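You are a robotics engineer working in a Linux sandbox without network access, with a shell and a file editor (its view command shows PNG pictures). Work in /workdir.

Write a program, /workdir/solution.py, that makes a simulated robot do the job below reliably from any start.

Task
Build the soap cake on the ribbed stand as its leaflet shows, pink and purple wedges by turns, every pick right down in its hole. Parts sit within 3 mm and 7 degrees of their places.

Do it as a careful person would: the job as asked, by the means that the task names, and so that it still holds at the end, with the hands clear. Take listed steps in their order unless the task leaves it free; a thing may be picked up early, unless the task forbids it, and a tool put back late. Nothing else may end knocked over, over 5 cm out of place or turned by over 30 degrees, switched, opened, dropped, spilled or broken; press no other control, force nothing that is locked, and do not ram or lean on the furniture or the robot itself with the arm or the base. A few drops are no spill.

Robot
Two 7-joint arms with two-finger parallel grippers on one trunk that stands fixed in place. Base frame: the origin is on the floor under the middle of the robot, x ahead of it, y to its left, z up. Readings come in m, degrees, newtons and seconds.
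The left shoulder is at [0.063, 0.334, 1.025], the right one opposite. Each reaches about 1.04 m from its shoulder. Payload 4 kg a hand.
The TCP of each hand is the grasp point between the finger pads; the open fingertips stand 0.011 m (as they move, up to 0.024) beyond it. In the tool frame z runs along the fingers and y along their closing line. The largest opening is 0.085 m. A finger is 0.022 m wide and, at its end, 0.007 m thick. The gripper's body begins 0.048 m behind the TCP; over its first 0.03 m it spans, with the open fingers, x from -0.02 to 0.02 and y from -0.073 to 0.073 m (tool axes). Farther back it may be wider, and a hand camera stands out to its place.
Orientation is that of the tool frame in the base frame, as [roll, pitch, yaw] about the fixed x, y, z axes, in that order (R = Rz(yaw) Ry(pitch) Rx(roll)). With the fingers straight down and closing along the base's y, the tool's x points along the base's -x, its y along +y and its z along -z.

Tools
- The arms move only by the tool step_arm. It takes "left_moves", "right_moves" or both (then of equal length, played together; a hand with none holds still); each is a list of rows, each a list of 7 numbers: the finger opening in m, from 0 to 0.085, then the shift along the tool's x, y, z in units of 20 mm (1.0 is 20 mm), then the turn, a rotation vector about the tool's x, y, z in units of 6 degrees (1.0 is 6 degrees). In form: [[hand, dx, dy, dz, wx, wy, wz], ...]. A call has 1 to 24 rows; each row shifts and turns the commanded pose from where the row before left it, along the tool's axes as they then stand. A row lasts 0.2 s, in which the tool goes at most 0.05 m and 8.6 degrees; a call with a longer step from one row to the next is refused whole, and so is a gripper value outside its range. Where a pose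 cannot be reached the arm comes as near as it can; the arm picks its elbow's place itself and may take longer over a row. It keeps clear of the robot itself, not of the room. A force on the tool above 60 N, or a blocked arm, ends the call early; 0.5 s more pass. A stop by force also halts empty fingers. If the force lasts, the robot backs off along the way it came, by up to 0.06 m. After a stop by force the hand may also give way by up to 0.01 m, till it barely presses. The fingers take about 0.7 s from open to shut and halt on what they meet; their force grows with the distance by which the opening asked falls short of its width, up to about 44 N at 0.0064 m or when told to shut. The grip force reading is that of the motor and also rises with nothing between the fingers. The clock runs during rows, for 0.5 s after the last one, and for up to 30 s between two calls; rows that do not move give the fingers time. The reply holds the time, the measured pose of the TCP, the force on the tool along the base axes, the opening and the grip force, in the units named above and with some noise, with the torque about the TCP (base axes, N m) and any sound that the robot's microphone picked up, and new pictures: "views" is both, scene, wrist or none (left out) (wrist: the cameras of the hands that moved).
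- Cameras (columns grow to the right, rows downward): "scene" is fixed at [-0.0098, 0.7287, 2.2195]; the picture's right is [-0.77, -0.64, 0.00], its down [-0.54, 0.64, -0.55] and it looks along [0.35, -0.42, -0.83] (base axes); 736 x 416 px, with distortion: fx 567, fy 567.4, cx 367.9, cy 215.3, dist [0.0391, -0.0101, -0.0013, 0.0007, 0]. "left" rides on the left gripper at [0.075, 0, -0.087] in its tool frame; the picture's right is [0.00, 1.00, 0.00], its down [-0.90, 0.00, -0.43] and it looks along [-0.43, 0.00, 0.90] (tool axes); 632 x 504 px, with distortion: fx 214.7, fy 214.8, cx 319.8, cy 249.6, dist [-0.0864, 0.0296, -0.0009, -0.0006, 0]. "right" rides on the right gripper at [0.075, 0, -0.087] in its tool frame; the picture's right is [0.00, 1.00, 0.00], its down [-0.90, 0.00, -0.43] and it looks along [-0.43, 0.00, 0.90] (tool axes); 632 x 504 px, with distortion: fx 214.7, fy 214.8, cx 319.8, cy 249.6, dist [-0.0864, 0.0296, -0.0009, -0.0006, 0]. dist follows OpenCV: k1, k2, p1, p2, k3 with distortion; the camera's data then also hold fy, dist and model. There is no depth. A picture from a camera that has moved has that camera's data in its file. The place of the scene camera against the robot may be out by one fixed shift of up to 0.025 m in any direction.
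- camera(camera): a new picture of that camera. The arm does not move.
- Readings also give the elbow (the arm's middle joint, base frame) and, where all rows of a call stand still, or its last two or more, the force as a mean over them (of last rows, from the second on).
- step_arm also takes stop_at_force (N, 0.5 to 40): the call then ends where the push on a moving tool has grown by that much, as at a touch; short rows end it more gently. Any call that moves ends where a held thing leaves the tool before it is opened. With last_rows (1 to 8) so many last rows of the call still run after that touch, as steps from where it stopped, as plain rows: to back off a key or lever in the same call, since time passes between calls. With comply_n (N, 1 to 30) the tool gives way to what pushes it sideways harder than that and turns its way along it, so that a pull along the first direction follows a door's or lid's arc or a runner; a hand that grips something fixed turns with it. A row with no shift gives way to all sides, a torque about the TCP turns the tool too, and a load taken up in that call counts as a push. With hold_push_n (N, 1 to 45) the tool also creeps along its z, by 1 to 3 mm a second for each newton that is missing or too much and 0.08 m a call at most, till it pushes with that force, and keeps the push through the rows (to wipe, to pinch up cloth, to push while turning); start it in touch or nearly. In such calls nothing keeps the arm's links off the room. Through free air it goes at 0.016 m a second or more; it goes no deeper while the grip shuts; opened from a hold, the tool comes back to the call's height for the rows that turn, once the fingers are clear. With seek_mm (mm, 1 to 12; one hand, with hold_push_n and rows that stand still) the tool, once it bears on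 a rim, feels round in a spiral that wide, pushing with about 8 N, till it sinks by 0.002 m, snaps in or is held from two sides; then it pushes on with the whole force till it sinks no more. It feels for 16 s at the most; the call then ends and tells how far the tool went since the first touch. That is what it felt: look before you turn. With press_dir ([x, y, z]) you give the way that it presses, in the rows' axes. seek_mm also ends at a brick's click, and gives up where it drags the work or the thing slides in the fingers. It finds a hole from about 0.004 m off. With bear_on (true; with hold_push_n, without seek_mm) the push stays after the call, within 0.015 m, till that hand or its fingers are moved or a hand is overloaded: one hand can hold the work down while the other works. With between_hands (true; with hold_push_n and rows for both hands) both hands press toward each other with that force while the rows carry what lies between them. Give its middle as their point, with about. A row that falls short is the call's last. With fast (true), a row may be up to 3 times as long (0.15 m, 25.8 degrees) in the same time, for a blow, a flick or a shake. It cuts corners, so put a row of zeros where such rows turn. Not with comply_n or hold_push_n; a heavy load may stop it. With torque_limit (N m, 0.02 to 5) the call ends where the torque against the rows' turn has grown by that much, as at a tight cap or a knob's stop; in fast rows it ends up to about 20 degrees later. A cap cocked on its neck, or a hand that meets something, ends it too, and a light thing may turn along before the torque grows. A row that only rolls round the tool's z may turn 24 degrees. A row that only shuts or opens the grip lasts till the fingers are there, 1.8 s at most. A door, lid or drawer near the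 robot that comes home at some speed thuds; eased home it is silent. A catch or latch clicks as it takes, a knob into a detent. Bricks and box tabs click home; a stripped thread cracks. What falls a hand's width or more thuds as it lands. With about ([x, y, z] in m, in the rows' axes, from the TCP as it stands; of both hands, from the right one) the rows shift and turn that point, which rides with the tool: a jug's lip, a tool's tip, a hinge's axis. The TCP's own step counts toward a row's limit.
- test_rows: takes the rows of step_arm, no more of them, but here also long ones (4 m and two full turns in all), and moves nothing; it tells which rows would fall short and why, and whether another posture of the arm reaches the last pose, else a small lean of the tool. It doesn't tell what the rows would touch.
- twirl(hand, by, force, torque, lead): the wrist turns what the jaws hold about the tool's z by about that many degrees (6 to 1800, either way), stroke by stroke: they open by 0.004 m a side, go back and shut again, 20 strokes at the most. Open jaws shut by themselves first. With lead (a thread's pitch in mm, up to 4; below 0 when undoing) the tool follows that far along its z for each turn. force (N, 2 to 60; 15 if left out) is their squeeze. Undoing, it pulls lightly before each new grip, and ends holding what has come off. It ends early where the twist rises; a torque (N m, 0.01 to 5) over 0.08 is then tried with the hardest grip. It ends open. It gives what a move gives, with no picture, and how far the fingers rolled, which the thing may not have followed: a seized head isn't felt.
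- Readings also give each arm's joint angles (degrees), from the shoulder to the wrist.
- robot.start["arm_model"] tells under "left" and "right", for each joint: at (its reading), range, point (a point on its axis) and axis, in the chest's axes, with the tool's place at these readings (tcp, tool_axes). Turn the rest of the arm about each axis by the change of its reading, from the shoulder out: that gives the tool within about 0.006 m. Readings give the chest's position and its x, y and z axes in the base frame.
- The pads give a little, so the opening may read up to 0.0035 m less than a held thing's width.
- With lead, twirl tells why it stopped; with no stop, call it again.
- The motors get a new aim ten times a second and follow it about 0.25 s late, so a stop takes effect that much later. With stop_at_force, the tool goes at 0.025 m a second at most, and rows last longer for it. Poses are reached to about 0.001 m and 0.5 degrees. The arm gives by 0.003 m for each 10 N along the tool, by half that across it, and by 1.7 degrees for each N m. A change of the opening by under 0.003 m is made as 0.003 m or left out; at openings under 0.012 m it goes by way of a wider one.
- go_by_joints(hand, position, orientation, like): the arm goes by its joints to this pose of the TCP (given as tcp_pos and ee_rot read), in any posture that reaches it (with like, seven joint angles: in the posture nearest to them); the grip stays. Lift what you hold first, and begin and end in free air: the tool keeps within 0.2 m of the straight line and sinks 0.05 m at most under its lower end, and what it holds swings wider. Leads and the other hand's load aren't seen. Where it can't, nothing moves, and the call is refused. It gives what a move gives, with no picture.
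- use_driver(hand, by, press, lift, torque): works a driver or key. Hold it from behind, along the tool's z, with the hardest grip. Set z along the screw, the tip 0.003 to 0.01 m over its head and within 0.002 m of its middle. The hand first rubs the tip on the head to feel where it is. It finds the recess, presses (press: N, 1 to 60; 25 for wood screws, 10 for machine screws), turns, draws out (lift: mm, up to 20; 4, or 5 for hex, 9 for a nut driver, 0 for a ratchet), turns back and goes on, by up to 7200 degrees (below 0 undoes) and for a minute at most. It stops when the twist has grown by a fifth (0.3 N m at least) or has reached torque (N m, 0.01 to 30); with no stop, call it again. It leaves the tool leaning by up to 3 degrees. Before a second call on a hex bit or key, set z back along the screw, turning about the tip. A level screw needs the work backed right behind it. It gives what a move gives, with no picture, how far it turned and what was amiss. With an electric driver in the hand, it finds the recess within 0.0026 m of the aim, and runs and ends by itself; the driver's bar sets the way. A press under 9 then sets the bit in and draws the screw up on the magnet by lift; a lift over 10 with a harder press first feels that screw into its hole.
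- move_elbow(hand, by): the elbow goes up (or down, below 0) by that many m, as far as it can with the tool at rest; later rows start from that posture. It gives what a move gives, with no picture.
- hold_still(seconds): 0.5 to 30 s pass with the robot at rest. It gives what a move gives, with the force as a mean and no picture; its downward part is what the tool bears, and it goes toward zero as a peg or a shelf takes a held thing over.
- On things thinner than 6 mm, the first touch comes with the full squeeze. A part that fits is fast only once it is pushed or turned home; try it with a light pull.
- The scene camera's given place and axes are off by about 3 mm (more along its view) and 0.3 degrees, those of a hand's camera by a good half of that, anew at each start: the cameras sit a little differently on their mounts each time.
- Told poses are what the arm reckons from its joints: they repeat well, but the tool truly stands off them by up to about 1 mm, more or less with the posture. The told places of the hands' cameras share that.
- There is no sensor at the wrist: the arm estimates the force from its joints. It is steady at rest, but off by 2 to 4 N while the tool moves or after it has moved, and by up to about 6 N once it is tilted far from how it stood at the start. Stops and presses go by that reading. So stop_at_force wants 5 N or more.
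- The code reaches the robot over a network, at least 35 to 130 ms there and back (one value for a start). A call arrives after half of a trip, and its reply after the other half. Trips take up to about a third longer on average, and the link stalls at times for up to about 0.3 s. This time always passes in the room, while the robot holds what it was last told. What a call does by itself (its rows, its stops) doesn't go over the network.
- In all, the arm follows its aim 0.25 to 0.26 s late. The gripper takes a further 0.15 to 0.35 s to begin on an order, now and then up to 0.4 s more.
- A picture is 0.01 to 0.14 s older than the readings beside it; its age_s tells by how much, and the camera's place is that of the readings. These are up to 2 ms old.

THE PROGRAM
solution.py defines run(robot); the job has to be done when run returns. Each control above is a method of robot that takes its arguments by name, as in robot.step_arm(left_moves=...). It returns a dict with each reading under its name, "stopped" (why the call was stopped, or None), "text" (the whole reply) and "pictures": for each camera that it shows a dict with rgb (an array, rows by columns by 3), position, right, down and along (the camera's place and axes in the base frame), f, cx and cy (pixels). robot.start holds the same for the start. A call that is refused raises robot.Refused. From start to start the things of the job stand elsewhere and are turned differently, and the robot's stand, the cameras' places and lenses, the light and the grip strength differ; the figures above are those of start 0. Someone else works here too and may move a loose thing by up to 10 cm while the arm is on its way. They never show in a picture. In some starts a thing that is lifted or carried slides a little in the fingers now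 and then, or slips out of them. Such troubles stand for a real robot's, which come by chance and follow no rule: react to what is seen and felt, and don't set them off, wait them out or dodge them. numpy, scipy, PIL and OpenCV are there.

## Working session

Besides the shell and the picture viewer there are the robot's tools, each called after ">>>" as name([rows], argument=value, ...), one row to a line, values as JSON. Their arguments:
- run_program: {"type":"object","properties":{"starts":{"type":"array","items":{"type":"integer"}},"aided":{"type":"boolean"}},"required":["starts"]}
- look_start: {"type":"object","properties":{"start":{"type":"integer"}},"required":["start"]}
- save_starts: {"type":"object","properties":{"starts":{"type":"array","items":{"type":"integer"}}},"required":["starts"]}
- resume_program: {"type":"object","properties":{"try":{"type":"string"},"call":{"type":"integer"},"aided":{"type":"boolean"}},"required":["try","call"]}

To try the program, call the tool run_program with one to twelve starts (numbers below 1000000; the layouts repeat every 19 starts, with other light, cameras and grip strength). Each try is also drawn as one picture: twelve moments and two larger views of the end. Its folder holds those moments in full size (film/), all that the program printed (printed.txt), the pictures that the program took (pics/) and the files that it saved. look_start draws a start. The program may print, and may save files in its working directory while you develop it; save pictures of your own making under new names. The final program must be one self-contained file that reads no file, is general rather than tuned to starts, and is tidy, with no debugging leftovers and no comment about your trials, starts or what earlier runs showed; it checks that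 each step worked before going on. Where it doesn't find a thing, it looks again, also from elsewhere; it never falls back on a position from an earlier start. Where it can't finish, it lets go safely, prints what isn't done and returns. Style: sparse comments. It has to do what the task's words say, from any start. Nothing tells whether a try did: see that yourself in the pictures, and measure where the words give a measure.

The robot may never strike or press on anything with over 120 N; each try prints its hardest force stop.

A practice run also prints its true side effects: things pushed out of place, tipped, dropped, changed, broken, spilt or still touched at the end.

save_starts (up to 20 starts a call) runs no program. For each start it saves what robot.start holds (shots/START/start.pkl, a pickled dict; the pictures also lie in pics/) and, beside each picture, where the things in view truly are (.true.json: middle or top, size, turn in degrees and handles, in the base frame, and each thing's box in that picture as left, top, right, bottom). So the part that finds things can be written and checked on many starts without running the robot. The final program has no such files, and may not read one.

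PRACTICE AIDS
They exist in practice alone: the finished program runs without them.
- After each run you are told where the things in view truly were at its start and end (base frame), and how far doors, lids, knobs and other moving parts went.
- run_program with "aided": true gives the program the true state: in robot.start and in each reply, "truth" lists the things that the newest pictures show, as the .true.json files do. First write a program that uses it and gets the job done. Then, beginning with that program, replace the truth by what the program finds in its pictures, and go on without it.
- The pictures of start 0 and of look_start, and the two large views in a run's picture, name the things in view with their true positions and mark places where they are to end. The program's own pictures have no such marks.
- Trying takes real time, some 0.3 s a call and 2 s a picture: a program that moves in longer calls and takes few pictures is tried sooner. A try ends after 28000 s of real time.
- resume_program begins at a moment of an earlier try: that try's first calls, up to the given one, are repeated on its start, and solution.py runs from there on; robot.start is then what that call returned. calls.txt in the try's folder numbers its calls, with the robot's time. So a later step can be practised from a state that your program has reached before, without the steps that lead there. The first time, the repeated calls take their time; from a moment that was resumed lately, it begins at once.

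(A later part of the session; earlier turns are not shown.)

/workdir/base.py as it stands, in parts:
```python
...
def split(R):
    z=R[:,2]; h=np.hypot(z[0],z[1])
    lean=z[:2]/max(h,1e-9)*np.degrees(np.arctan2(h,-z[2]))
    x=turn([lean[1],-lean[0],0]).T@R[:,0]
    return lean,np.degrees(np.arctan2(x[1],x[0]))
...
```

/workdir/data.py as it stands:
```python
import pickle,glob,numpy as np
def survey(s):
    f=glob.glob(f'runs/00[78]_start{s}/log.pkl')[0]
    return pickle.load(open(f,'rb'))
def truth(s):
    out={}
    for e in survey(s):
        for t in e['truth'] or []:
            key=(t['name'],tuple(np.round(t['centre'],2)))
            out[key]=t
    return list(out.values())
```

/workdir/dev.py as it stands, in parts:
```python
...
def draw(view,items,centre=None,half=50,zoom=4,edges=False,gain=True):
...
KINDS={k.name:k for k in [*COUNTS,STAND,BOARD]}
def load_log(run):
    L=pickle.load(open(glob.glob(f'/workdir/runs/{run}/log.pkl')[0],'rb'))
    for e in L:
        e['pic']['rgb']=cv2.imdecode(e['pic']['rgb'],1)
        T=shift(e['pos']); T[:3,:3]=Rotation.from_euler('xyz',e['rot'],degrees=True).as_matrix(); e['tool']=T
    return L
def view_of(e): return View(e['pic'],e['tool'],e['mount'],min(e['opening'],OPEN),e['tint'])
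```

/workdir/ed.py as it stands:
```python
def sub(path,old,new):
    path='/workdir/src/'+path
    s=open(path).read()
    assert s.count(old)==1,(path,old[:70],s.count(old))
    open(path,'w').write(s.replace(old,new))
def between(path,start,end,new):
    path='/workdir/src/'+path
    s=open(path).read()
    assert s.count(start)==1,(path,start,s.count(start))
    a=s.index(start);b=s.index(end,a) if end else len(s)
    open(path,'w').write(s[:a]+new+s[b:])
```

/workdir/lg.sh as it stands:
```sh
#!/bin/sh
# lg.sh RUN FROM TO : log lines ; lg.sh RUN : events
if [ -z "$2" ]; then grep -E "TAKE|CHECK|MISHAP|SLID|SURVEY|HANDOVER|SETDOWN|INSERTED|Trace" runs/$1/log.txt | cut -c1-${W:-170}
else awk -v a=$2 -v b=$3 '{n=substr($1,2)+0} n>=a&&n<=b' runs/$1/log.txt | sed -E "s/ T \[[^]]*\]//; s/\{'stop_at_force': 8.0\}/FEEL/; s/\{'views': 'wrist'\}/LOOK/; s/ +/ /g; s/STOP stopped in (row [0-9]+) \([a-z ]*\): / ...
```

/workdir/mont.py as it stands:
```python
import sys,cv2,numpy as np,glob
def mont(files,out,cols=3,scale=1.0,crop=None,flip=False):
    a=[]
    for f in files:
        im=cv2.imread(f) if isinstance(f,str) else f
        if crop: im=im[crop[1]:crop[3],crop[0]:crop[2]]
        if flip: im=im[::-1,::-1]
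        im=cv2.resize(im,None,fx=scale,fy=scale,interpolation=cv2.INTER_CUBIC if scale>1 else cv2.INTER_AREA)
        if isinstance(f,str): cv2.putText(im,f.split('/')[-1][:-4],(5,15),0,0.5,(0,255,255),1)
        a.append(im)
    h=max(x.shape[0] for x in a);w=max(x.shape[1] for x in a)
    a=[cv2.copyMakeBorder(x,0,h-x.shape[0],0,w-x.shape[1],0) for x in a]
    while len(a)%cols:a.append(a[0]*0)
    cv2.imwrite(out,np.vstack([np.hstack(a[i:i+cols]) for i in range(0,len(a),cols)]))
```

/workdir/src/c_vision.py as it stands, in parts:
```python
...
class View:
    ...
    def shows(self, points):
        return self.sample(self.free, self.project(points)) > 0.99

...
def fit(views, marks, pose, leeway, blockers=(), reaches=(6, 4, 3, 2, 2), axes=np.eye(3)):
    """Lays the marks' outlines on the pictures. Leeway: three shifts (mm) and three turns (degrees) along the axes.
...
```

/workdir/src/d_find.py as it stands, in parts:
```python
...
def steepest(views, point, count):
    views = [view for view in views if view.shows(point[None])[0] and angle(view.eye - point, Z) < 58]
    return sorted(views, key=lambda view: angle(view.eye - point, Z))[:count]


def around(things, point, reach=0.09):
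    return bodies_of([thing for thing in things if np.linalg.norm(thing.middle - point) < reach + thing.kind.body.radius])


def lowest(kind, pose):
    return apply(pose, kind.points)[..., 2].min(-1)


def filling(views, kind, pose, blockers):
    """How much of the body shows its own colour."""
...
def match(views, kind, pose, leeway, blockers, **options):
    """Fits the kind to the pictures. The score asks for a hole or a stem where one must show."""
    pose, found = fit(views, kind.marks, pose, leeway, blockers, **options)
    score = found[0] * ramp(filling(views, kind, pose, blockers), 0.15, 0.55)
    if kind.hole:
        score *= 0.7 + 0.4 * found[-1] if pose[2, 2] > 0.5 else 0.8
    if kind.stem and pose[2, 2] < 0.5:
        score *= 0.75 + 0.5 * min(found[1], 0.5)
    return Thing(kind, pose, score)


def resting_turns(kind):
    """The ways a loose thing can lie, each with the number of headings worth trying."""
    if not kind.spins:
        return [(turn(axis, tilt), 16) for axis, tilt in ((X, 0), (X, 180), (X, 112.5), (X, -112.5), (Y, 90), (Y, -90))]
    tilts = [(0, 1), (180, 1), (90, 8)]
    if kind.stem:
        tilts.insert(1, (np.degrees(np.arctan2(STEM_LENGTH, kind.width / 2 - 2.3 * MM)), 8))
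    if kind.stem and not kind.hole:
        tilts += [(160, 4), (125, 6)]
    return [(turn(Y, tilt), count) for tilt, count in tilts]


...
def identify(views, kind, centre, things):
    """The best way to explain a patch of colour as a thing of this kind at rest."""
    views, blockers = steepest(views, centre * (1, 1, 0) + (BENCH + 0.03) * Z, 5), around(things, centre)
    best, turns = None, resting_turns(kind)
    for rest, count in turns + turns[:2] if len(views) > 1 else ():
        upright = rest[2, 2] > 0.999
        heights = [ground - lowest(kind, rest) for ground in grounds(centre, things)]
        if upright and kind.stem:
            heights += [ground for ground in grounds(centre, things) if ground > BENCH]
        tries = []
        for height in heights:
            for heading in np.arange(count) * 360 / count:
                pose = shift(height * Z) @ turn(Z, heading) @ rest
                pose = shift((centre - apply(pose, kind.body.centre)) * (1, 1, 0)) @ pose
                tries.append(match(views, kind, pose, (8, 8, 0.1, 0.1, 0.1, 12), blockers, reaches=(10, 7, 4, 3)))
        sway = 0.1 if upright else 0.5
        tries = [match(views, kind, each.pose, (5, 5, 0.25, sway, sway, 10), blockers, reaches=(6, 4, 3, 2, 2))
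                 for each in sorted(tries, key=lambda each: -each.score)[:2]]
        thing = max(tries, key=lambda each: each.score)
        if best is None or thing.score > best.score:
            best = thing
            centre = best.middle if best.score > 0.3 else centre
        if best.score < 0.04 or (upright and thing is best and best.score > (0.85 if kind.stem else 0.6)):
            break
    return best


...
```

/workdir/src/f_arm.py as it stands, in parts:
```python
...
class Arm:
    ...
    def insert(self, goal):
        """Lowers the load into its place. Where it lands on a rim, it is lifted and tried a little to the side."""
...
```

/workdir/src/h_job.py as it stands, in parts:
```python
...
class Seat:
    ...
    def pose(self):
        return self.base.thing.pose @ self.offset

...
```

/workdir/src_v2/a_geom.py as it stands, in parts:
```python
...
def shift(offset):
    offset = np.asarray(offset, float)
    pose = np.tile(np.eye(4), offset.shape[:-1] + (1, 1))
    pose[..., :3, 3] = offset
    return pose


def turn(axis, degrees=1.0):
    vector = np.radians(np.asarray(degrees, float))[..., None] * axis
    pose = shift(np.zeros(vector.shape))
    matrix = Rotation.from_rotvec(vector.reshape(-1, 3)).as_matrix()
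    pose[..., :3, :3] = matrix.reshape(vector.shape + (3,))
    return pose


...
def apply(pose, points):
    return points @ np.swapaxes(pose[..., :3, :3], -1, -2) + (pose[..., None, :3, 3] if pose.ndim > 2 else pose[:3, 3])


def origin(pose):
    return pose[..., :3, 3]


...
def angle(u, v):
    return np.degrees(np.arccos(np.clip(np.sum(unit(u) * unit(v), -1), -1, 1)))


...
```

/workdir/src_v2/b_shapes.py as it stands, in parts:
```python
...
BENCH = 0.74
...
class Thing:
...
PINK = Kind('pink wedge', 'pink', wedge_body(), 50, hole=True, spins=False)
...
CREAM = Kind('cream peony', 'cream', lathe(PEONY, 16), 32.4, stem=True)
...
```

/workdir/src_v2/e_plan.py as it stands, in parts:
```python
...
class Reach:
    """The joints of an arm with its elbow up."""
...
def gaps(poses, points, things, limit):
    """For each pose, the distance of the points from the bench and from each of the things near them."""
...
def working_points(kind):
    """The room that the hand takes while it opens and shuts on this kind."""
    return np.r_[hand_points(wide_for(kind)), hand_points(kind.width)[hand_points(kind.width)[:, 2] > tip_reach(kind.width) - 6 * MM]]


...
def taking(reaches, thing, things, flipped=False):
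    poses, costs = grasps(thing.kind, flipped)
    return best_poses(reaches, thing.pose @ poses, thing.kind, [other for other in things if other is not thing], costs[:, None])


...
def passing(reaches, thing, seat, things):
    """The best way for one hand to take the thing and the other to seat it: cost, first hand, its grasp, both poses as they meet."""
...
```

View /workdir/runs/012_start2/film.png

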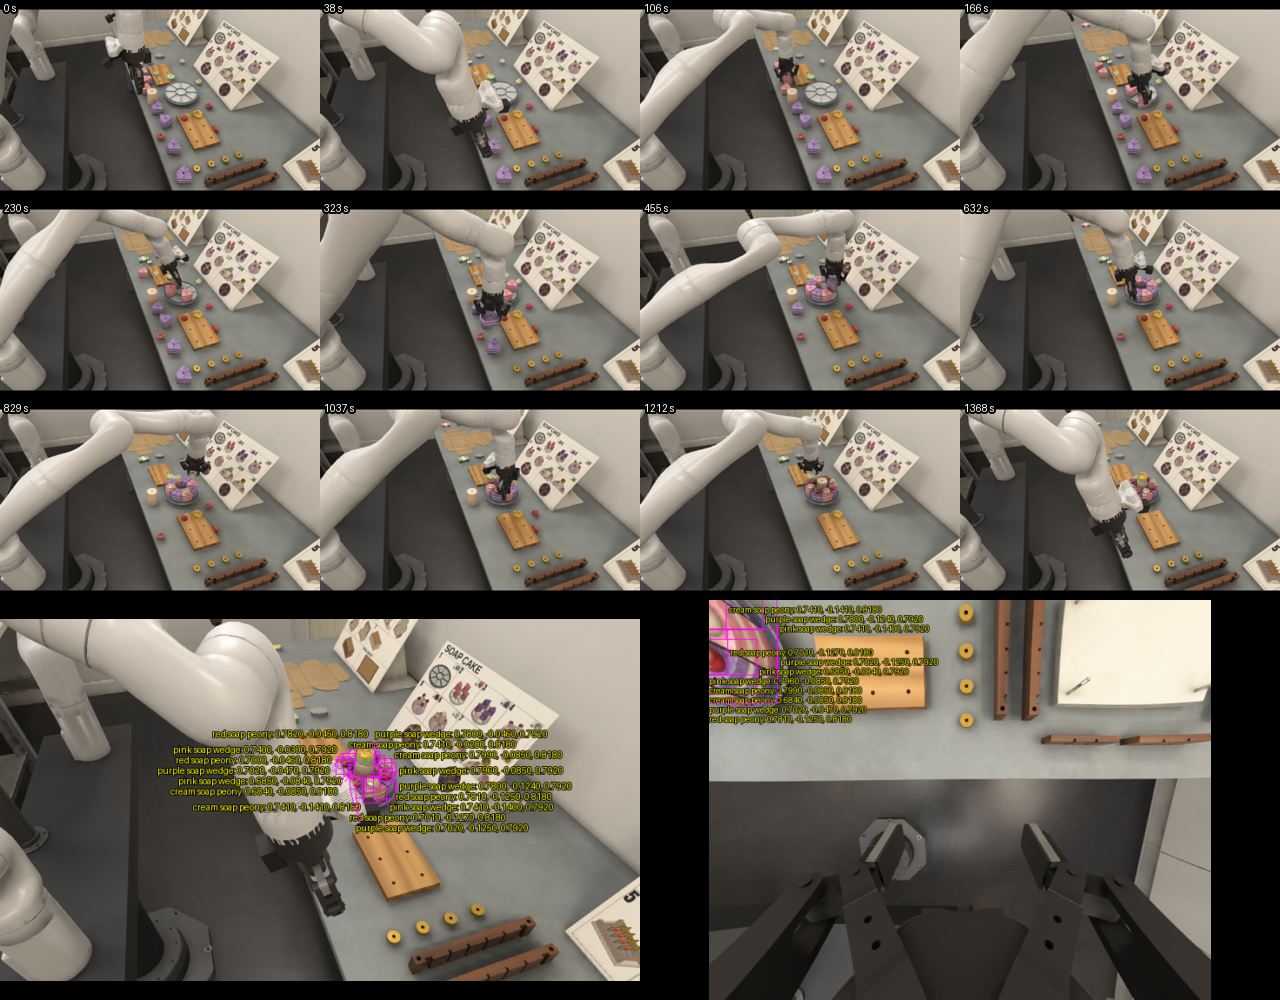

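```bash
cd /workdir && export OMP_NUM_THREADS=1 OPENBLAS_NUM_THREADS=1; W=150 ./lg.sh 012_start1 271 282; W=150 ./lg.sh 012_start1 343 352; cat > ends.py <<'EOF'
from dev import *
# ends.py RUN : the finished cakes as the last pictures show them, and true heights
ims=[]
for d in sorted(glob.glob(f'runs/{sys.argv[1]}*'),key=lambda d:int(d.split('start')[1])):
    L=load_log(d[5:]);S=L[-12:];c=origin([p for n,p in S[-1]['things'] if n=='stand'][0])+0.05*Z
    V=[view_of(e) for e in S];V=[v for v in V if v.shows(c+np.array([[.08,0,0],[-.08,0,0],[0,.08,0],[0,-.08,0]])).all()]
    V=sorted(V,key=lambda v:np.linalg.norm(v.eye-c))
    row=[draw(v,[],c,110,1.5) if 0 else cv2.resize(draw(v,[],c,120,2),(320,320),interpolation=cv2.INTER_AREA) for v in (V[0],V[min(2,len(V)-1)])]
    cv2.putText(row[0],d.split('start')[1],(4,22),0,0.8,(0,0,255),2);ims.append(np.hstack(row))
    last={}
    for e in L[-40:]:
        for t in e['truth'] or []:
            if t['name'].split()[0] in('tall','fluted','big'): last[t['name'][:6]]=(np.round(np.array(t['centre'])*1000).astype(int).tolist(),t.get('tilt'))
    print(d[5:],(c*1000).round(1)[:2],last)
ims+=[0*ims[0]]*(len(ims)%2)
cv2.imwrite('v/ends.png',np.vstack([np.hstack(ims[i:i+2]) for i in range(0,len(ims),2)]))
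EOF
python ends.py 012
python - <<'EOF'
from dev import *
L=load_log('012_start1');ims=[]
for e in L:
    if e['n'] in(273,275,277,279,345,347,349,352):
        v=view_of(e);g=min([p for k,p in e['things'] if k==CREAM.name],key=lambda p:np.linalg.norm(origin(p)-(.635,.045,.755)))
        im=draw(v,[(CREAM.marks,g)],origin(g),80,2);cv2.putText(im,str(e['n']),(4,22),0,0.7,(0,0,255),2);ims.append(im)
ims+=[0*ims[0]]*(-len(ims)%4)
cv2.imwrite('v/a.png',np.vstack([np.hstack(ims[i:i+4]) for i in range(0,len(ims),4)]))
EOF
```

```text
[271] 519s l rows 1 LOOK at [638.5 -25.3 877.9] w 59.2 F [1.6, 0.1, 0.9] q [ 26 54 -12 53 9 66 10] 
[271] refit purple wedge 2 1.00 moved [ 0.24 -0.51 -1.24] at [728.88 3.08 791.85] err [-0.12 -0.92 -0.15] tilt 0.4/0 dyaw 0.4
[271] base True seat [730.39 4.43 770. ] yaw 45.0
[271] CHECK purple wedge [ 0.12 0.12 -0.64] tilt 0.4 ok at [728.88 3.08 791.85] err [-0.12 -0.92 -0.15] tilt 0.4/0 dyaw 0.4
[271] TAKE cream peony left at [634.4 49.2 756.61] err [-3.6 5.2 1.61] tilt 160.0/180 hand tilt 6
[272] 527s l rows 10 at [543.7 51.4 812.8] w 41.2 F [1.9, 1.2, -0.3] q [ 17 47 -17 83 10 49 22] 
[273] 528s l rows 1 LOOK at [543.7 51.4 812.9] w 41.2 F [1.9, 1.1, -0.2] q [ 17 47 -17 83 10 49 22] 
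[274] 531s l rows 11 at [634.3 141.6 812. ] w 41.2 F [1.9, 1.4, 0.4] q [ 7 53 -18 70 10 57 35] 
[275] 531s l rows 1 LOOK at [634.1 141.4 811.9] w 41.2 F [1.9, 1.5, 0.5] q [ 7 53 -18 70 10 57 35] 
[275] refit cream peony 2 0.66 moved [ 3.04 -5.02 -1.23] at [637.54 44.18 755.39] err [-0.46 0.18 0.39] tilt 160.4/180
[275] TAKE cream peony left at [637.83 42.95 754.88] err [-0.17 -1.05 -0.12] tilt 180.0/180 hand tilt 7
[276] 538s l rows 6 at [637.4 134.6 811. ] w 41.2 F [1.0, 0.1, -0.2] q [ 7 51 -17 75 11 50 34] 
[277] 539s l rows 1 LOOK at [637.4 134.6 810.8] w 41.2 F [1.0, 0.1, -0.2] q [ 7 51 -17 75 11 50 34] 
[278] 542s l rows 11 at [547. 44. 809.7] w 41.2 F [1.8, -0.2, 0.6] q [ 19 46 -16 87 11 42 20] 
[279] 542s l rows 1 LOOK at [547. 44.1 809.7] w 41.2 F [1.8, -0.2, 0.6] q [ 19 46 -16 87 11 42 20] 
[279] refit cream peony 2 0.87 moved [ 0.01 0.15 -0.16] at [637.87 43.1 754.72] err [-0.13 -0.9 -0.28] tilt 179.6/180
[280] 546s l rows 10 at [638.3 44.2 796.2] w 41.6 F [1.2, 2.0, 6.6] q [ 17 56 -16 66 11 53 26] 
[281] 547s l rows 2 FEEL at [638.4 44.3 796.2] w 41.6 F [1.5, 2.3, 10.0] q [ 17 56 -16 67 11 52 26] 
[281] feel off [ 1.11 -0.03 3.27] 0.45
[281] MISHAP the left arm did not get where it was sent
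[282] 549s l rows 5 at [637.1 44.9 819.8] w 41.2 F [1.9, 0.1, 0.3] q [ 17 54 -16 65 11 56 27] 
[343] 697s r rows 1 LOOK at [711.1 79.9 870.4] w 41.2 F [-0.8, -0.4, -2.5] q [56 72 15 39 46 69 32] 
[343] refit cream peony 2 0.46 moved [-0.87 1.57 -1.07] at [638.44 45.18 751.26] err [ 0.44 1.18 -3.74] tilt 39.6/180
[343] TAKE cream peony left at [637.52 44.94 754.86] err [-0.48 0.94 -0.14] tilt 179.9/180 hand tilt 7
[344] 707s r rows 23 at [ 502.4 -481. 979.5] w 41.2 F [0.6, -0.7, -0.7] q [-17 16 7 103 -11 48 31] 
[345] 708s r rows 0 at [ 500.2 -479.8 980.4] w 41.2 F [-0.1, -1.7, -1.1] q [-22 16 1 103 -8 48 28] 
[346] 713s l rows 18 at [635.7 136.4 808.4] w 40.8 F [1.1, 1.1, -0.6] q [ 8 51 -14 75 8 50 37] 
[347] 714s l rows 1 LOOK at [635.7 136.2 808.5] w 40.8 F [1.2, 1.0, -0.6] q [ 8 51 -14 75 8 50 37] 
[348] 717s l rows 11 at [546.5 46.7 809.6] w 40.8 F [0.7, 1.8, 0.3] q [ 20 45 -13 87 8 42 24] 
[349] 718s l rows 1 LOOK at [546.6 46.7 809.6] w 40.8 F [0.6, 1.9, 0.3] q [ 20 45 -13 87 8 42 24] 
[349] refit cream peony 2 0.87 moved [ 0.17 -1.78 0.09] at [637.68 43.13 754.95] err [-0.32 -0.87 -0.05] tilt 179.5/180
[350] 721s l rows 10 at [637.2 43.5 796.2] w 41.6 F [-1.7, 0.7, 8.0] q [ 18 56 -13 66 9 53 30] 
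[351] 722s l rows 2 FEEL at [637.5 43.7 796. ] w 42.0 F [-2.0, 1.9, 11.8] q [ 18 56 -13 67 9 52 31] 
[351] feel off [ 0.64 -0.49 2.84] 0.50
[352] 723s l rows 1 LOOK at [637.5 43.7 796. ] w 42.0 F [-2.1, 1.9, 11.7] q [ 18 56 -13 67 9 52 31] 
[352] refit cream peony 1 0.00 moved [0. 0. 0.] at [637.68 43.13 754.95] err [-0.32 -0.87 -0.05] tilt 179.5/180
[352] MISHAP the cream peony has movedTraceback (most recent call last):
  File "/workdir/ends.py", line 8, in <module>
    row=[draw(v,[],c,110,1.5) if 0 else cv2.resize(draw(v,[],c,120,2),(320,320),interpolation=cv2.INTER_AREA) for v in (V[0],V[min(2,len(V)-1)])]
                                                                                                                        ~^^^
IndexError: list index out of range
```

View /workdir/v/ends.png

```text
The path /workdir/v/ends.png does not exist. Please provide a valid path.
```

View /workdir/v/a.png

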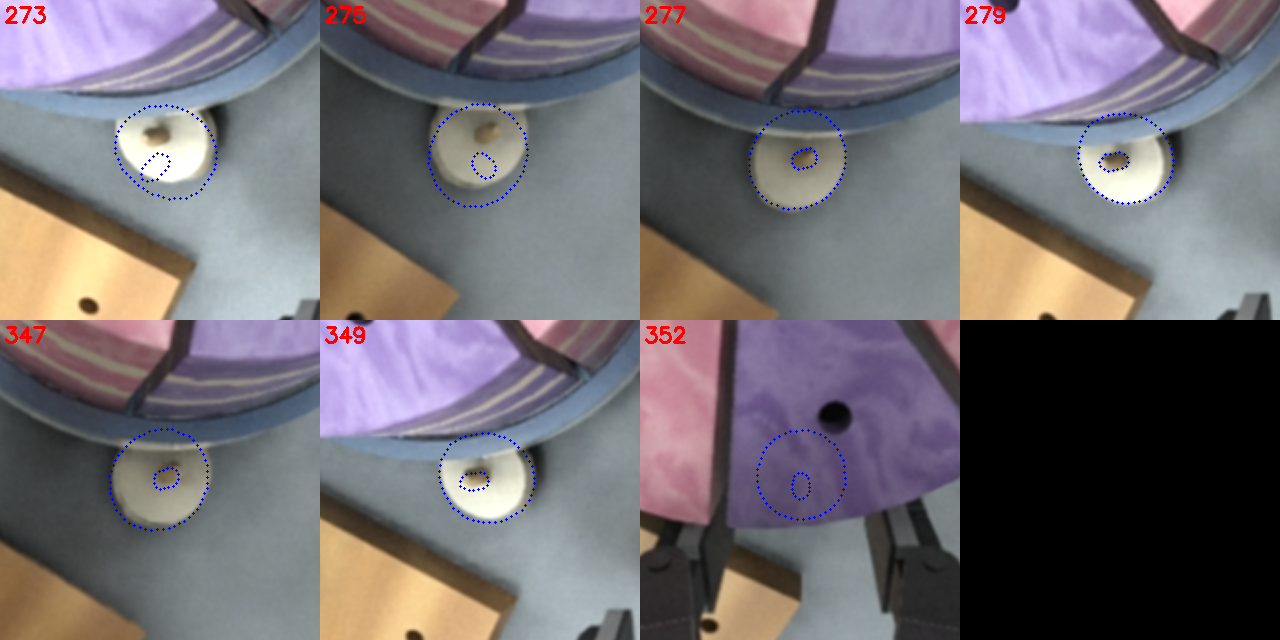

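```bash
cd /workdir && export OMP_NUM_THREADS=1 OPENBLAS_NUM_THREADS=1; cat > t11.py <<'EOF'
from dev import *
e=[e for e in load_log('012_start1') if e['n']==279][0]
T=[Thing(KINDS[n],p) for n,p in e['things']]
t=min([t for t in T if t.kind is CREAM],key=lambda t:np.linalg.norm(t.middle-(.635,.045,.755)))
R=[Reach(np.array([0.06,s*0.33,1.025])) for s in(1,-1)]
for fl in(False,True):
    c,tools=taking(R,t,T,fl)
    print(fl,np.minimum(c,99).round(0).astype(int))
seat=[x for x in T if x.kind is PINK][0].pose@shift(0.045*Z)
t0=time.time();p=passing(R,t,seat,T);print(p[:2],angle(p[2][:3,2],-Z),time.time()-t0)
print(gaps(p[2][None],working_points(CREAM),[x for x in T if x is not t],0.01).ravel())
EOF
python t11.py; python - <<'EOF'
from dev import *
L=load_log('012_start1');ims=[]
for e in L:
    if e['n'] in(383,385,387,389,391,454,456,458,460,462,341,343,496,498) and e['tag']=='take':
        v=view_of(e);g=min([p for k,p in e['things'] if k==CREAM.name],key=lambda p:np.linalg.norm(origin(p)-(.635,.045,.755)))
        im=draw(v,[(CREAM.marks,g)],origin(g),50,3);cv2.putText(im,str(e['n']),(4,22),0,0.7,(0,0,255),2);ims.append(im)
ims+=[0*ims[0]]*(-len(ims)%4)
cv2.imwrite('v/a.png',np.vstack([np.hstack(ims[i:i+4]) for i in range(0,len(ims),4)]))
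EOF
W=150 ./lg.sh 012_start1 381 394 | grep -E "refit|MISH|feel"
```

```text
False [[99 99 99 99 99 99 99 99 99 99 99 99 99 99 99 99 99]
 [99 99 99 99 99 99 99 99 99 99 99 99 99 99 99 99 99]]
True [[68 40 38 29 27 25 23 22 40 22 23 25 27 29 38 44 99 55 34 35 30 28 26 23 22 33 23 23 26 28 30 35 34 99]
 [37 35 35 29 28 25 23 22 40 22 23 25 28 29 35 38 94 30 29 33 30 28 26 23 22 33 22 23 26 28 30 33 29 74]]
(np.float64(23.427359854950026), np.int64(0)) 7.486746076229195 2.365129232406616
[ 0.0049 -0.0052  0.0017  0.0007  0.01  ]
[381] refit purple wedge 5 0.82 moved [0.08 2.15 0.36] at [728.49 -73.44 792.86] err [-0.51 0.56 0.86] tilt 0.1/0 dyaw -0.0
[381] refit purple wedge 4 0.86 moved [0.11 1.99 0.18] at [651.17 -72.89 792.68] err [0.17 0.11 0.68] tilt 1.1/0 dyaw -0.3
[381] refit purple wedge 5 0.77 moved [-0.49 0.54 0.39] at [651.23 4.72 792.89] err [-0.77 0.72 0.89] tilt 0.8/0 dyaw 0.5
[381] refit purple wedge 5 0.87 moved [-0.09 0.59 0.22] at [728.88 3.79 792.72] err [-0.12 -0.21 0.72] tilt 0.5/0 dyaw 0.6
[381] refit pink wedge 5 0.81 moved [0.23 1.19 0.47] at [690.94 -88.6 792.97] err [-0.06 0.4 0.97] tilt 0.6/0 dyaw 0.6
[381] refit pink wedge 4 0.92 moved [0.02 1.17 0.5 ] at [635.33 -34.61 793. ] err [-0.67 0.39 1. ] tilt 0.3/0 dyaw 0.7
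[381] refit pink wedge 5 0.79 moved [-0.56 1.75 0.33] at [690.02 20.46 792.83] err [0.02 0.46 0.83] tilt 0.9/0 dyaw -1.2
[381] refit pink wedge 5 0.93 moved [-0. 1.46 0.79] at [746.21 -34.04 793.29] err [ 0.21 -0.04 1.29] tilt 0.4/0 dyaw 0.2
[387] refit cream peony 2 0.90 moved [-0.01 -1.2 -0.17] at [638.12 42.03 752.2 ] err [ 0.12 -1.97 -2.8 ] tilt 40.5/180
[389] refit cream peony 1 0.77 moved [-0.57 1.73 -0.05] at [637.54 43.76 752.15] err [-0.46 -0.24 -2.85] tilt 40.5/180
[390] feel off [-0.07 0.15 -0.05] 0.15
[391] refit cream peony 1 0.60 moved [-0.7 1.8 -0.07] at [637.4 43.83 752.13] err [-0.6 -0.17 -2.87] tilt 40.5/180
[391] refit cream peony 4 0.72 moved [-0.43 0.22 -1.25] at [637.69 42.3 750.9 ] err [-0.31 -1.7 -4.1 ] tilt 39.8/180
[394] MISHAP the fingers did not get hold of the cream peony
```

View /workdir/v/a.png

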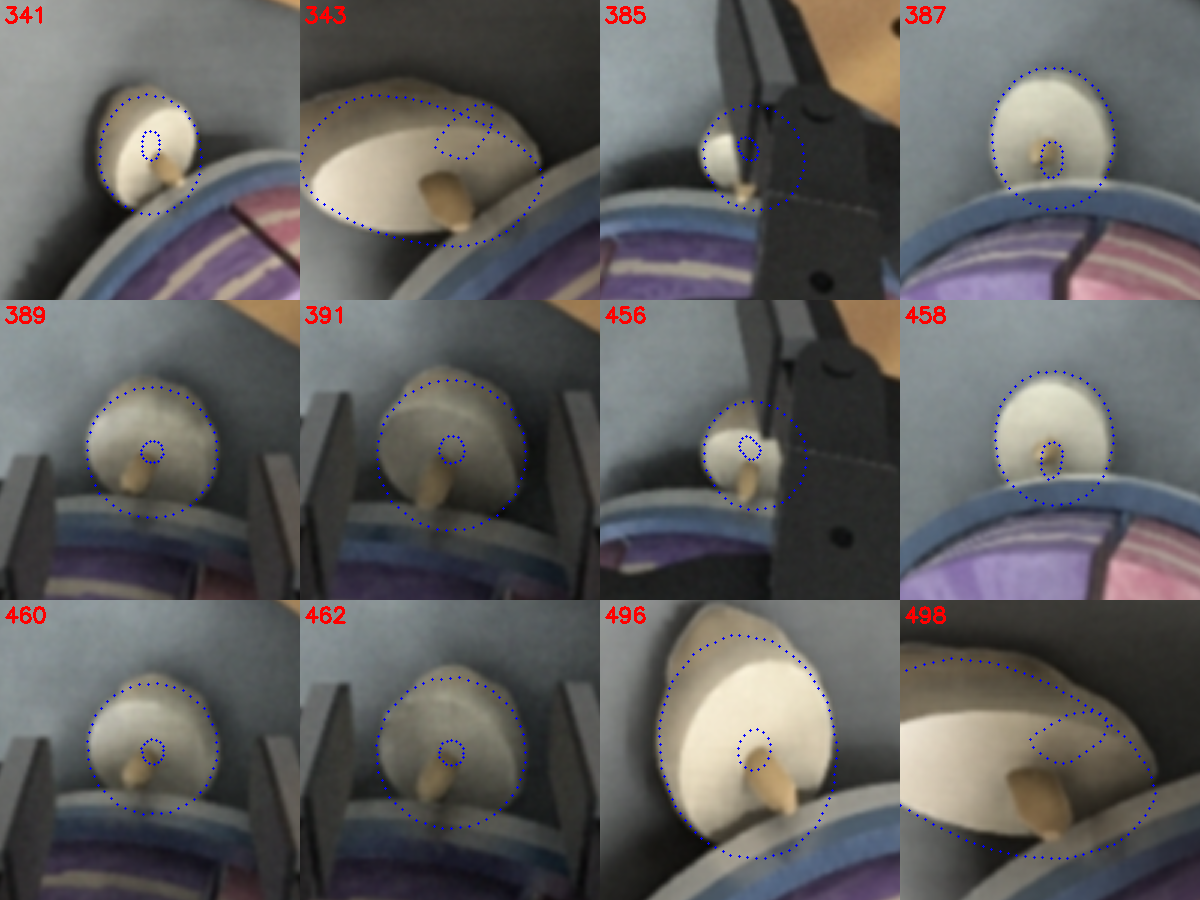

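```bash
cd /workdir && export OMP_NUM_THREADS=1 OPENBLAS_NUM_THREADS=1; cat t3.py | head -40; cat > t12.py <<'EOF'
from dev import *
import dev
L={e['n']:e for e in load_log('012_start1')}
def hyps(V,T,t):
    bl=around([x for x in T if x is not t],t.middle)
    for rest,count in resting_turns(t.kind)[:3]:
        best=None
        for h in np.arange(count)*360/count:
            pose=shift((BENCH-lowest(t.kind,rest))*Z)@turn(Z,h)@rest
            pose=shift((t.middle-apply(pose,t.kind.body.centre))*(1,1,0))@pose
            pose,f=fit(V,t.kind.marks,pose,(8,8,.1,.1,.1,12),bl,(10,7,4,3))
            pose,f=fit(V,t.kind.marks,pose,(5,5,.25,.5,.5,10),bl,(6,4,3,2,2))
            if best is None or f[0]>best[1][0]: best=pose,f
        print('   %3.0f'%angle(rest[:3,2],Z),best[1].round(2),'fill %.2f'%filling(V,t.kind,best[0],bl),end='')
    print()
for ns in([385,387],[385,387,389],[456,458],[456,458,460],[341,343],[273,275],[n for n in L if 355<n<=381],[n for n in L if 468<n<=494],[n for n in L if n<=28]):
    T=[Thing(KINDS[n],p) for n,p in L[max(ns[-1],30) if ns[-1]>30 else 32]['things']] if ns[-1]<30 or len(ns)<5 else [Thing(KINDS[n],p) for n,p in L[min(n for n in L if n>ns[-1])]['things']]
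    t=min([t for t in T if t.kind is CREAM],key=lambda t:np.linalg.norm(t.middle-(.635,.045,.755)))
    V=[view_of(L[n]) for n in ns if L[n]['tint'] is not None];V=steepest(V,t.middle,5) if len(ns)>4 else V
    if V: print(ns[0],len(V),end='');hyps(V,T,t)
EOF
python t12.py
```

```text
from dev import *
from multiprocessing import Pool
def one(s):
    cv2.setNumThreads(1)
    t=time.time();V=views_of(s);S=Survey(V);st=S.stand();known=[st];T=truth(s);txt=f'{s} z{st.pose[2,3]*1000:.0f}'
    err=[];B=S.boards();known+=B
    for k,n in COUNTS.items():
        F=S.find(k,n,known);known+=F;txt+=f' |{k.colour[:3]}'
        for f in F:
            tl=angle(f.pose[:3,2],Z);txt+=f' {f.score*100:.0f}'+(f'/{tl:.0f}' if tl>2 else '')
            C=[t_ for t_ in T if t_['name'].split()[0]==k.name.split()[0] ]
            if C:
                c=apply(f.pose,np.array([0,0,0.003]) if k.stem else k.body.centre)
                b=min(C,key=lambda t_:np.linalg.norm(c-t_['centre']));e=(c-b['centre'])/MM
                dy=0 if k.spins else wrap(bearing(f.pose[:3,0])-b['yaw'])
                if np.linalg.norm(e)>3.5 or abs(tl-b['tilt'])>6 or abs(dy)>3: txt+=f'(!{e.round(0)} t{b["tilt"]} dy{dy:.0f})'
                else: err.append((k.colour,b['tilt'],*e,dy,*(f.pose[:3,:3].T@e)))
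        if len(F)<n: txt+=' MISSING'
    txt+=f' |B {[round(float(b.score),2) for b in B]} {time.time()-t:.0f}s'
    return txt,[(k.kind.name,k.pose,k.score) for k in known],err
if __name__=='__main__':
    ss=[int(a) for a in sys.argv[1:]] or range(19)
    with Pool(2) as p: R=p.map(one,ss,1)
    for r in R: print(r[0])
    if len(sys.argv)==1: pickle.dump([r[1] for r in R],open('v/found.pkl','wb'))
    E=[e for r in R for e in r[2]]
    for c in('pink','purple','cream','red'):
        for lean in (0,1):
            a=np.array([e[2:] for e in E if e[0]==c and (e[1]>5)==lean])
            if len(a): print(c,lean,len(a),a.mean(0).round(2),a.std(0).round(2))
385 2     0 [0.72 0.  ] fill 0.99    41 [0.91 0.  ] fill 0.93   180 [0.85 0.79] fill 0.97
385 3     0 [0.53 0.  ] fill 0.87    41 [0.72 0.  ] fill 0.89   180 [0.8  0.83] fill 0.98
456 2     0 [0.66 0.  ] fill 0.99    41 [0.87 0.  ] fill 0.92   180 [0.81 0.73] fill 0.96
456 3     0 [0.56 0.  ] fill 0.92    41 [0.73 0.  ] fill 0.88   180 [0.79 0.75] fill 0.97
341 2     0 [0.18 0.  ] fill 0.78    41 [0.43 0.  ] fill 0.87   180 [0.7  0.92] fill 0.98
273 2     0 [0.44 0.  ] fill 0.95    41 [0.79 0.  ] fill 0.93   180 [0.88 0.9 ] fill 1.00
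357 4     0 [0.6 0. ] fill 0.94    41 [0.76 0.  ] fill 0.91   180 [0.77 0.9 ] fill 0.97
470 5     0 [0.65 0.  ] fill 0.97    41 [0.83 0.  ] fill 0.95   180 [0.81 0.83] fill 1.00
```

```bash
cd /workdir && export OMP_NUM_THREADS=1 OPENBLAS_NUM_THREADS=1; python - <<'EOF'
from ed import *
F='d_find.py'
sub(F,"score *= 0.75 + 0.5 * min(found[1], 0.5)","score *= 0.75 + 0.6 * found[1]")
sub(F,'''    tilts = [(0, 1), (180, 1), (90, 8)]
    if kind.stem:
        tilts.insert(1, (np''','''    tilts = [(180, 1), (0, 1), (90, 8)]
    if kind.stem:
        tilts.insert(2, (np''')
sub(F,"in turns + turns[:2] if","in turns + turns[:3] if")
EOF
time python t3.py | cut -c1-230
```

```text
0 z770 |ivo 94 |pin 92 85 80 80 |pur 94 80 76 75 |gre 94 |yel 68 |red 87 87/41 84 83/41 |cre 79 77 73 72 |B [0.83, 0.76] 17s
1 z770 |ivo 80 |pin 86 84 81 78 |pur 86 79 75 68 |gre 89 |yel 67 |red 88/41 87 86 80 |cre 87/160 79 65 64 |B [0.77, 0.61] 15s
2 z770 |ivo 66 |pin 68 66 64 61 |pur 90 85 61 60 |gre 69 |yel 65 |red 85 74 69 68/41 |cre 99/180 66 64 60 |B [0.64, 0.67] 23s
3 z770 |ivo 90 |pin 82 78 76 76 |pur 86 81 74 71 |gre 91 |yel 58 |red 90 90/41 86 81 |cre 80/41 77 75 72 |B [0.76, 0.74] 18s
4 z770 |ivo 93 |pin 93 88 84 80 |pur 83 79 76 76 |gre 80 |yel 63 |red 85 81 80 76 |cre 80 75 75 68/41 |B [0.74, 0.61] 19s
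5 z770 |ivo 83 |pin 86 86 85 78 |pur 82 79 77 77 |gre 79 |yel 62 |red 89 87 84 84 |cre 83 76 76 75 |B [0.76, 0.71] 18s
6 z770 |ivo 63 |pin 85 73 69 66 |pur 71 62 62 55 |gre 54 |yel 55 |red 89 73 71 67 |cre 84 82 78 68 |B [0.81, 0.67] 20s
7 z770 |ivo 88 |pin 102 87 86 75 |pur 75 71 68 61 |gre 92 |yel 74 |red 90 89 87/41 83/41 |cre 80 77 77/41 75/41 |B [0.66, 0.64] 15s
8 z770 |ivo 87 |pin 84 82 81 72 |pur 96 88 80 74 |gre 88 |yel 65 |red 92 82 81 78 |cre 81 78 74 71 |B [0.79, 0.64] 18s
9 z770 |ivo 84 |pin 83 82 77 77 |pur 89 80 79 75 |gre 68/32 |yel 40 |red 90/41 88 83 78 |cre 75 74 74 69 |B [0.75, 0.79] 24s
10 z770 |ivo 87 |pin 90 84 75 73 |pur 82 81 79 75 |gre 91 |yel 57 |red 87 86 85 79 |cre 80 78 78 71 |B [0.75, 0.8] 17s
11 z770 |ivo 90 |pin 93 89 85 85 |pur 90 80 75 75 |gre 99 |yel 60 |red 91 88 87 85 |cre 83 83 82 75/41 |B [0.8, 0.77] 15s
12 z770 |ivo 75 |pin 74 73 72 58 |pur 74 74 74 68 |gre 91 |yel 73 |red 89 85 84 81 |cre 81 78 78 76/41 |B [0.77, 0.73] 19s
13 z770 |ivo 92 |pin 93 90 89 84 |pur 79 78 78 74 |gre 79/32 |yel 64 |red 91/41 90/41 88 82 |cre 79 79/41 75 74/41 |B [0.81, 0.65] 17s
14 z770 |ivo 85 |pin 82 80 77 69 |pur 71 70 69 59 |gre 66 |yel 68 |red 80 79 74 74 |cre 80 74 66/41 64 |B [0.71, 0.67] 24s
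15 z770 |ivo 80 |pin 99 93 90 83 |pur 85 85 79 79 |gre 96 |yel 66 |red 89 86 84 82/41 |cre 81 80 77 73 |B [0.77, 0.65] 16s
16 z770 |ivo 71 |pin 98 91 80 70 |pur 75 73 72 58 |gre 94 |yel 58/31 |red 85/41 82 80/41 73 |cre 83/41 82 81 73 |B [0.74, 0.79] 21s
17 z770 |ivo 74 |pin 95 94 87 83 |pur 80 78 73 70 |gre 81/32 |yel 65 |red 85/41 84 78 78 |cre 83 82 76/41 72/41 |B [0.68, 0.85] 18s
18 z770 |ivo 79 |pin 85 82 81 80 |pur 64 63 61 55 |gre 90 |yel 58/32 |red 90/41 87 83 82 |cre 83 82 80 76 |B [0.81, 0.79] 20s
pink 0 76 [ 0.27  0.32  0.32  0.03  0.05 -0.02  0.32] [0.5  0.61 0.26 0.37 0.58 0.68 0.26]
purple 0 76 [ 0.44  0.47  0.3   0.04  0.04 -0.03  0.3 ] [0.58 0.63 0.21 0.39 0.74 0.77 0.21]
cream 0 62 [ 0.2   0.35 -0.03  0.    0.2   0.35 -0.03] [0.57 0.73 0.07 0.   0.57 0.73 0.07]
cream 1 14 [-0.09  0.47 -0.26  0.   -0.44  0.33 -0.63] [0.82 0.95 0.43 0.   0.63 0.85 0.5 ]
red 0 61 [0.43 0.66 0.02 0.   0.44 0.64 0.02] [0.68 0.77 0.09 0.   0.7  0.77 0.09]
red 1 15 [ 0.14  0.04 -0.17  0.    0.1  -0.14 -0.13] [0.46 0.92 0.49 0.   0.79 0.58 0.59]
real	3m7.069s
user	5m43.636s
sys	0m8.223s
```

```bash
cd /workdir && for r in 010_start0 011_start2 011_start13 012_start3; do n=$(grep -E "slipped|left the tool" runs/$r/log.txt | head -1 | sed 's/^\[\([0-9]*\)\].*/\1/'); [ -n "$n" ] && echo "== $r" && W=135 ./lg.sh $r $((n-2)) $n | grep -v -E "refit|feel off"; done; for s in 2 3 5 13 17; do echo "== $s"; grep -E "MISHAP|SLID|REJECT|HANDOVER|SETDOWN" runs/012_start$s/log.txt | cut -c1-210; grep INSERTED runs/012_start$s/log.txt | awk '{printf "%s ", $4}'; echo; done
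```

```text
== 010_start0
[262] 478s r rows 1 at [ 545.4 -172.3 788. ] w 49.9 F [-0.8, 0.2, 0.3] q [ -7 47 -25 96 5 38 76] 
[263] 479s r rows 6 at [ 545.2 -172.4 807.6] w 49.9 F [0.3, -0.5, -2.4] q [ -7 45 -26 95 4 40 76] 
[263] PUT purple wedge [731.65 25.09 771.02]
[264] 481s r rows 14 at [ 607. -144.6 852.4] w 0.0 F [0.0, -1.1, 0.7] q [ 0 45 -21 81 3 50 63] STOP row 6 the held thing left the tool;
[264] TEXT stopped in row 6 (right hand): the held thing left the tool; the commanded pose is now the measured one
[264] MISHAP the purple wedge slipped out of the right hand
== 011_start2
[100] 209s l rows 1 at [593. 220.5 778.8] w 50.0 F [-0.3, 0.3, 3.2] q [ 33 53 26 81 -8 53 -100] 
[101] 211s l rows 6 at [593. 220.4 798.6] w 50.0 F [2.0, 0.7, -2.8] q [ 34 51 26 80 -7 55 -100] 
[101] PUT pink wedge [739.86 -27.99 768.61]
[102] 213s l rows 19 at [602.3 210.1 850.5] w 6.8 F [1.0, 0.3, 1.6] q [ 34 48 26 76 -5 62 -95] STOP row 4 the held thing left the tool;
[102] MISHAP the pink wedge slipped out of the left hand
== 012_start3
[579] 1068s r rows 1 LOOK at [ 516.2 -422.4 778.9] w 32.5 F [-2.5, 0.0, 1.0] q [-25 41 -13 105 3 31 66] 
[579] load 1.00 at [ 517.43 -420.95 755.2 ] err [-0.57 0.05 0.2 ] tilt 0.3/0 
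[580] 1070s r rows 6 at [ 517. -422.2 799.3] w 32.5 F [-1.6, 0.3, -1.2] q [-26 39 -14 105 2 34 66] 
[580] PUT red peony [649.29 -25.55 815. ]
[581] 1073s r rows 22 at [ 551.6 -258.6 871.2] w 0.0 F [-1.4, -0.3, -0.7] q [12 33 5 96 -3 46 -6] STOP row 11 the held thing left the t
[581] TEXT heard: thud
[581] MISHAP the red peony slipped out of the right hand
== 2
[130]  load 0.95 at [ 891.4  -144.94  836.19] err [-0.6   1.06 -0.81] tilt 17.8/18 dyaw 0.4 SLID [-1.75 -0.06 -0.62] [-0.    0.25 -0.  ] now at [ 891.22 -146.68  835.55] err [-0.78 -0.68 -1.45] tilt 17.9/18 dya
[415] HANDOVER
[428]  load 0.57 at [738.34 -84.38 856.58] err [-0.66 -1.38 -1.42] tilt 0.3/1 SLID [ 2.5  -0.44 -1.5 ] [-0.    1.25 -0.  ] now at [738.9  -82.55 858.92] err [-0.1   0.45  0.92] tilt 1.3/1
[479] MISHAP the red peony has moved
[526]  load 0.79 at [ 760.8  -185.48  858.11] err [-0.2   0.52  4.11] tilt 0.1/0 SLID [1.38 0.   2.63] [-0.   -0.25 -0.  ] now at [ 760.08 -184.78  855.33] err [-0.92  1.22  1.33] tilt 0.1/0
3 4 2 5 2 6 2 6 3 4 7 3 7 7 3 3 2 7 3 
== 3
[75]  load 0.90 at [659.96 -49.82 862.38] err [-7.04 -0.82  2.38] tilt 1.9/4 dyaw 0.9 SLID [6.38 0.06 3.62] [-0.   2.5 -0. ] now at [666.44 -49.95 858.96] err [-0.56 -0.95 -1.04] tilt 4.2/4 dyaw 0.9
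[231]  load 0.91 at [638.67  54.29 892.71] err [-4.33  4.29  2.71] tilt 0.3/0 dyaw 0.4 SLID [5.88 0.06 3.38] [-0.  0.  0.] now at [643.02  49.78 890.14] err [ 0.02 -0.22  0.14] tilt 0.3/0 dyaw 0.4
[233]  load 0.76 at [762.75 139.95 829.1 ] err [-3.25  3.95  2.1 ] tilt 0.0/3 dyaw 1.9 SLID [ 4.75 -0.    3.37] [-0.   -1.75  0.  ] now at [766.37 136.31 826.36] err [ 0.37  0.31 -0.64] tilt 1.8/3 dyaw 1.9
[293] MISHAP the purple wedge does not go into its place
[294] SETDOWN
[346]  load 0.92 at [759.22 144.62 832.52] err [-1.78  1.62  1.52] tilt 0.1/0 dyaw 0.1 SLID [3.   0.   1.37] [-0.   -0.25 -0.  ] now at [761.45 142.4  831.56] err [ 0.45 -0.6   0.56] tilt 0.2/0 dyaw 0.1
[421]  load 0.59 at [573.53 104.23 857.64] err [0.53 0.23 1.64] tilt 0.4/1 SLID [0.5  0.62 2.  ] [ 0.   -1.25 -0.  ] now at [572.75 103.48 855.84] err [-0.25 -0.52 -0.16] tilt 1.3/1
[501] MISHAP the cream peony is not where it was
[548]  load 0.49 at [627.02 104.71 858.  ] err [ 0.02 -0.29 -0.  ] tilt 0.2/0 SLID [-0.38  0.56  1.63] [ 0.   -4.25 -0.  ] now at [626.54 104.19 856.6 ] err [-0.46 -0.81 -1.4 ] tilt 4.1/0
[581] MISHAP the red peony slipped out of the right hand
[627]  load 0.85 at [589.29 -86.09 857.83] err [ 0.29 -1.09  0.83] tilt 0.2/2 SLID [ 0.12  0.5  -0.13] [ 0.   -0.25  0.  ] now at [588.93 -86.45 857.97] err [-0.07 -1.45  0.97] tilt 0.4/2
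[629]  load 0.85 at [589.33  64.2  857.48] err [ 0.33 -1.8   2.48] tilt 0.0/2 SLID [0.12 0.06 0.88] [ 0.  -0.5 -0. ] now at [589.38  64.01 856.63] err [ 0.38 -1.99  1.63] tilt 0.5/2
[698]  load 0.83 at [733.31 149.43 857.89] err [ 0.31 -0.57  0.89] tilt 8.4/6 SLID [ 0.37 -0.19  0.12] [-0.  -0.5 -0. ] now at [733.67 149.47 858.02] err [ 0.67 -0.53  1.02] tilt 8.2/6
3 2 2 6 2 6 10 6 3 4 7 3 7 4 7 4 6 3 3 
== 5
[83]  load 0.89 at [660.28 -49.34 861.91] err [-2.72  0.66  0.91] tilt 1.7/2 dyaw 0.1 SLID [2.25 0.   1.38] [ 0.   0.5 -0. ] now at [662.57 -49.36 860.6 ] err [-0.43  0.64 -0.4 ] tilt 2.1/2 dyaw 0.1
[113]  load 0.90 at [660.51  49.54 891.97] err [3.51 0.54 1.97] tilt 0.2/0 dyaw 0.5 SLID [-3.25  0.06  1.12] [-0.    0.25  0.  ] now at [657.43  49.45 890.44] err [0.43 0.45 0.44] tilt 0.2/0 dyaw 0.5
[118]  load 0.84 at [690.5  -38.55 806.54] err [4.5  0.45 2.54] tilt 0.0/1 dyaw 0.6 SLID [-4.5  -0.06  0.63] [-0. -0.  0.] now at [686.12 -38.46 805.36] err [0.12 0.54 1.36] tilt 0.0/1 dyaw 0.6
[146]  load 0.90 at [686.18 -13.23 892.61] err [ 0.18 -1.23  0.61] tilt 0.2/4 dyaw 0.0 SLID [ 0.63 -0.25  0.63] [ 0.   -4.25 -0.  ] now at [685.93 -13.01 891.76] err [-0.07 -1.01 -0.24] tilt 4.5/4 dyaw 0.0
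[346]  load 0.74 at [748.29  15.05 839.58] err [0.29 0.05 2.58] tilt 0.2/1 SLID [0.   0.38 1.  ] [ 0.  -0.5 -0. ] now at [748.06  14.6  838.65] err [ 0.06 -0.4   1.65] tilt 0.5/1
[541]  load 0.88 at [612.17  86.51 858.51] err [ 0.17 -0.49  4.51] tilt 0.2/0 SLID [-0.75  0.    1.88] [ 0.    0.25 -0.  ] now at [612.35  86.25 856.51] err [ 0.35 -0.75  2.51] tilt 0.3/0
5 2 2 2 2 2 6 2 3 3 7 3 3 5 3 3 3 3 4 
== 13
[375]  load 0.49 at [570.74  47.73 857.43] err [-0.26 -0.27 -0.57] tilt 0.3/1 SLID [ 0.75 -0.56  0.25] [ 0.  -0.5 -0. ] now at [571.33  48.41 857.69] err [ 0.33  0.41 -0.31] tilt 0.3/1
[408]  load 0.65 at [839.52  74.94 858.32] err [ 0.52 -0.06  0.32] tilt 2.8/4 SLID [-1.63 -0.12  2.25] [-0.   -3.25  0.  ] now at [839.79  74.85 855.6 ] err [ 0.79 -0.15 -2.4 ] tilt 3.2/4
5 5 2 4 4 2 4 2 6 7 7 3 5 4 3 7 3 3 3 
== 17
[106]  load 0.77 at [679.62 148.13 892.67] err [ 0.62 -0.87 10.67] tilt 0.5/1 dyaw -0.3 SLID [-3.75  0.06 11.5 ] [-0.   1.5  0. ] now at [679.08 148.17 880.59] err [ 0.08 -0.83 -1.41] tilt 1.6/1 dyaw -0.3
[230]  load 0.90 at [687.47 123.08 892.37] err [-0.53 -0.92 -0.63] tilt 0.1/4 dyaw -0.3 SLID [ 0.   -0.06  0.12] [ 0.    2.75 -0.  ] now at [687.53 123.12 892.24] err [-0.47 -0.88 -0.76] tilt 2.9/4 dyaw -0.3
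[340]  load 0.66 at [594.73 174.98 857.86] err [-0.27 -1.02 -0.14] tilt 0.2/3 SLID [1.   0.81 0.75] [0.   1.25 0.  ] now at [593.71 173.79 857.56] err [-1.29 -2.21 -0.44] tilt 1.1/3
[406]  load 0.68 at [737.16 115.77 858.08] err [ 0.16 -1.23  0.08] tilt 0.5/0 SLID [-0.13  0.19  1.38] [0.   1.75 0.  ] now at [737.24 115.   856.83] err [ 0.24 -2.   -1.17] tilt 1.4/0
[438]  load 0.78 at [671.54  35.7  857.6 ] err [0.54 0.7  0.6 ] tilt 0.2/2 SLID [0.13 0.06 1.37] [-0.    0.75  0.  ] now at [672.09  36.17 856.37] err [ 1.09  1.17 -0.63] tilt 0.9/2
2 2 6 3 5 6 6 11 3 7 3 3 5 7 3 7 2 3 3 
```

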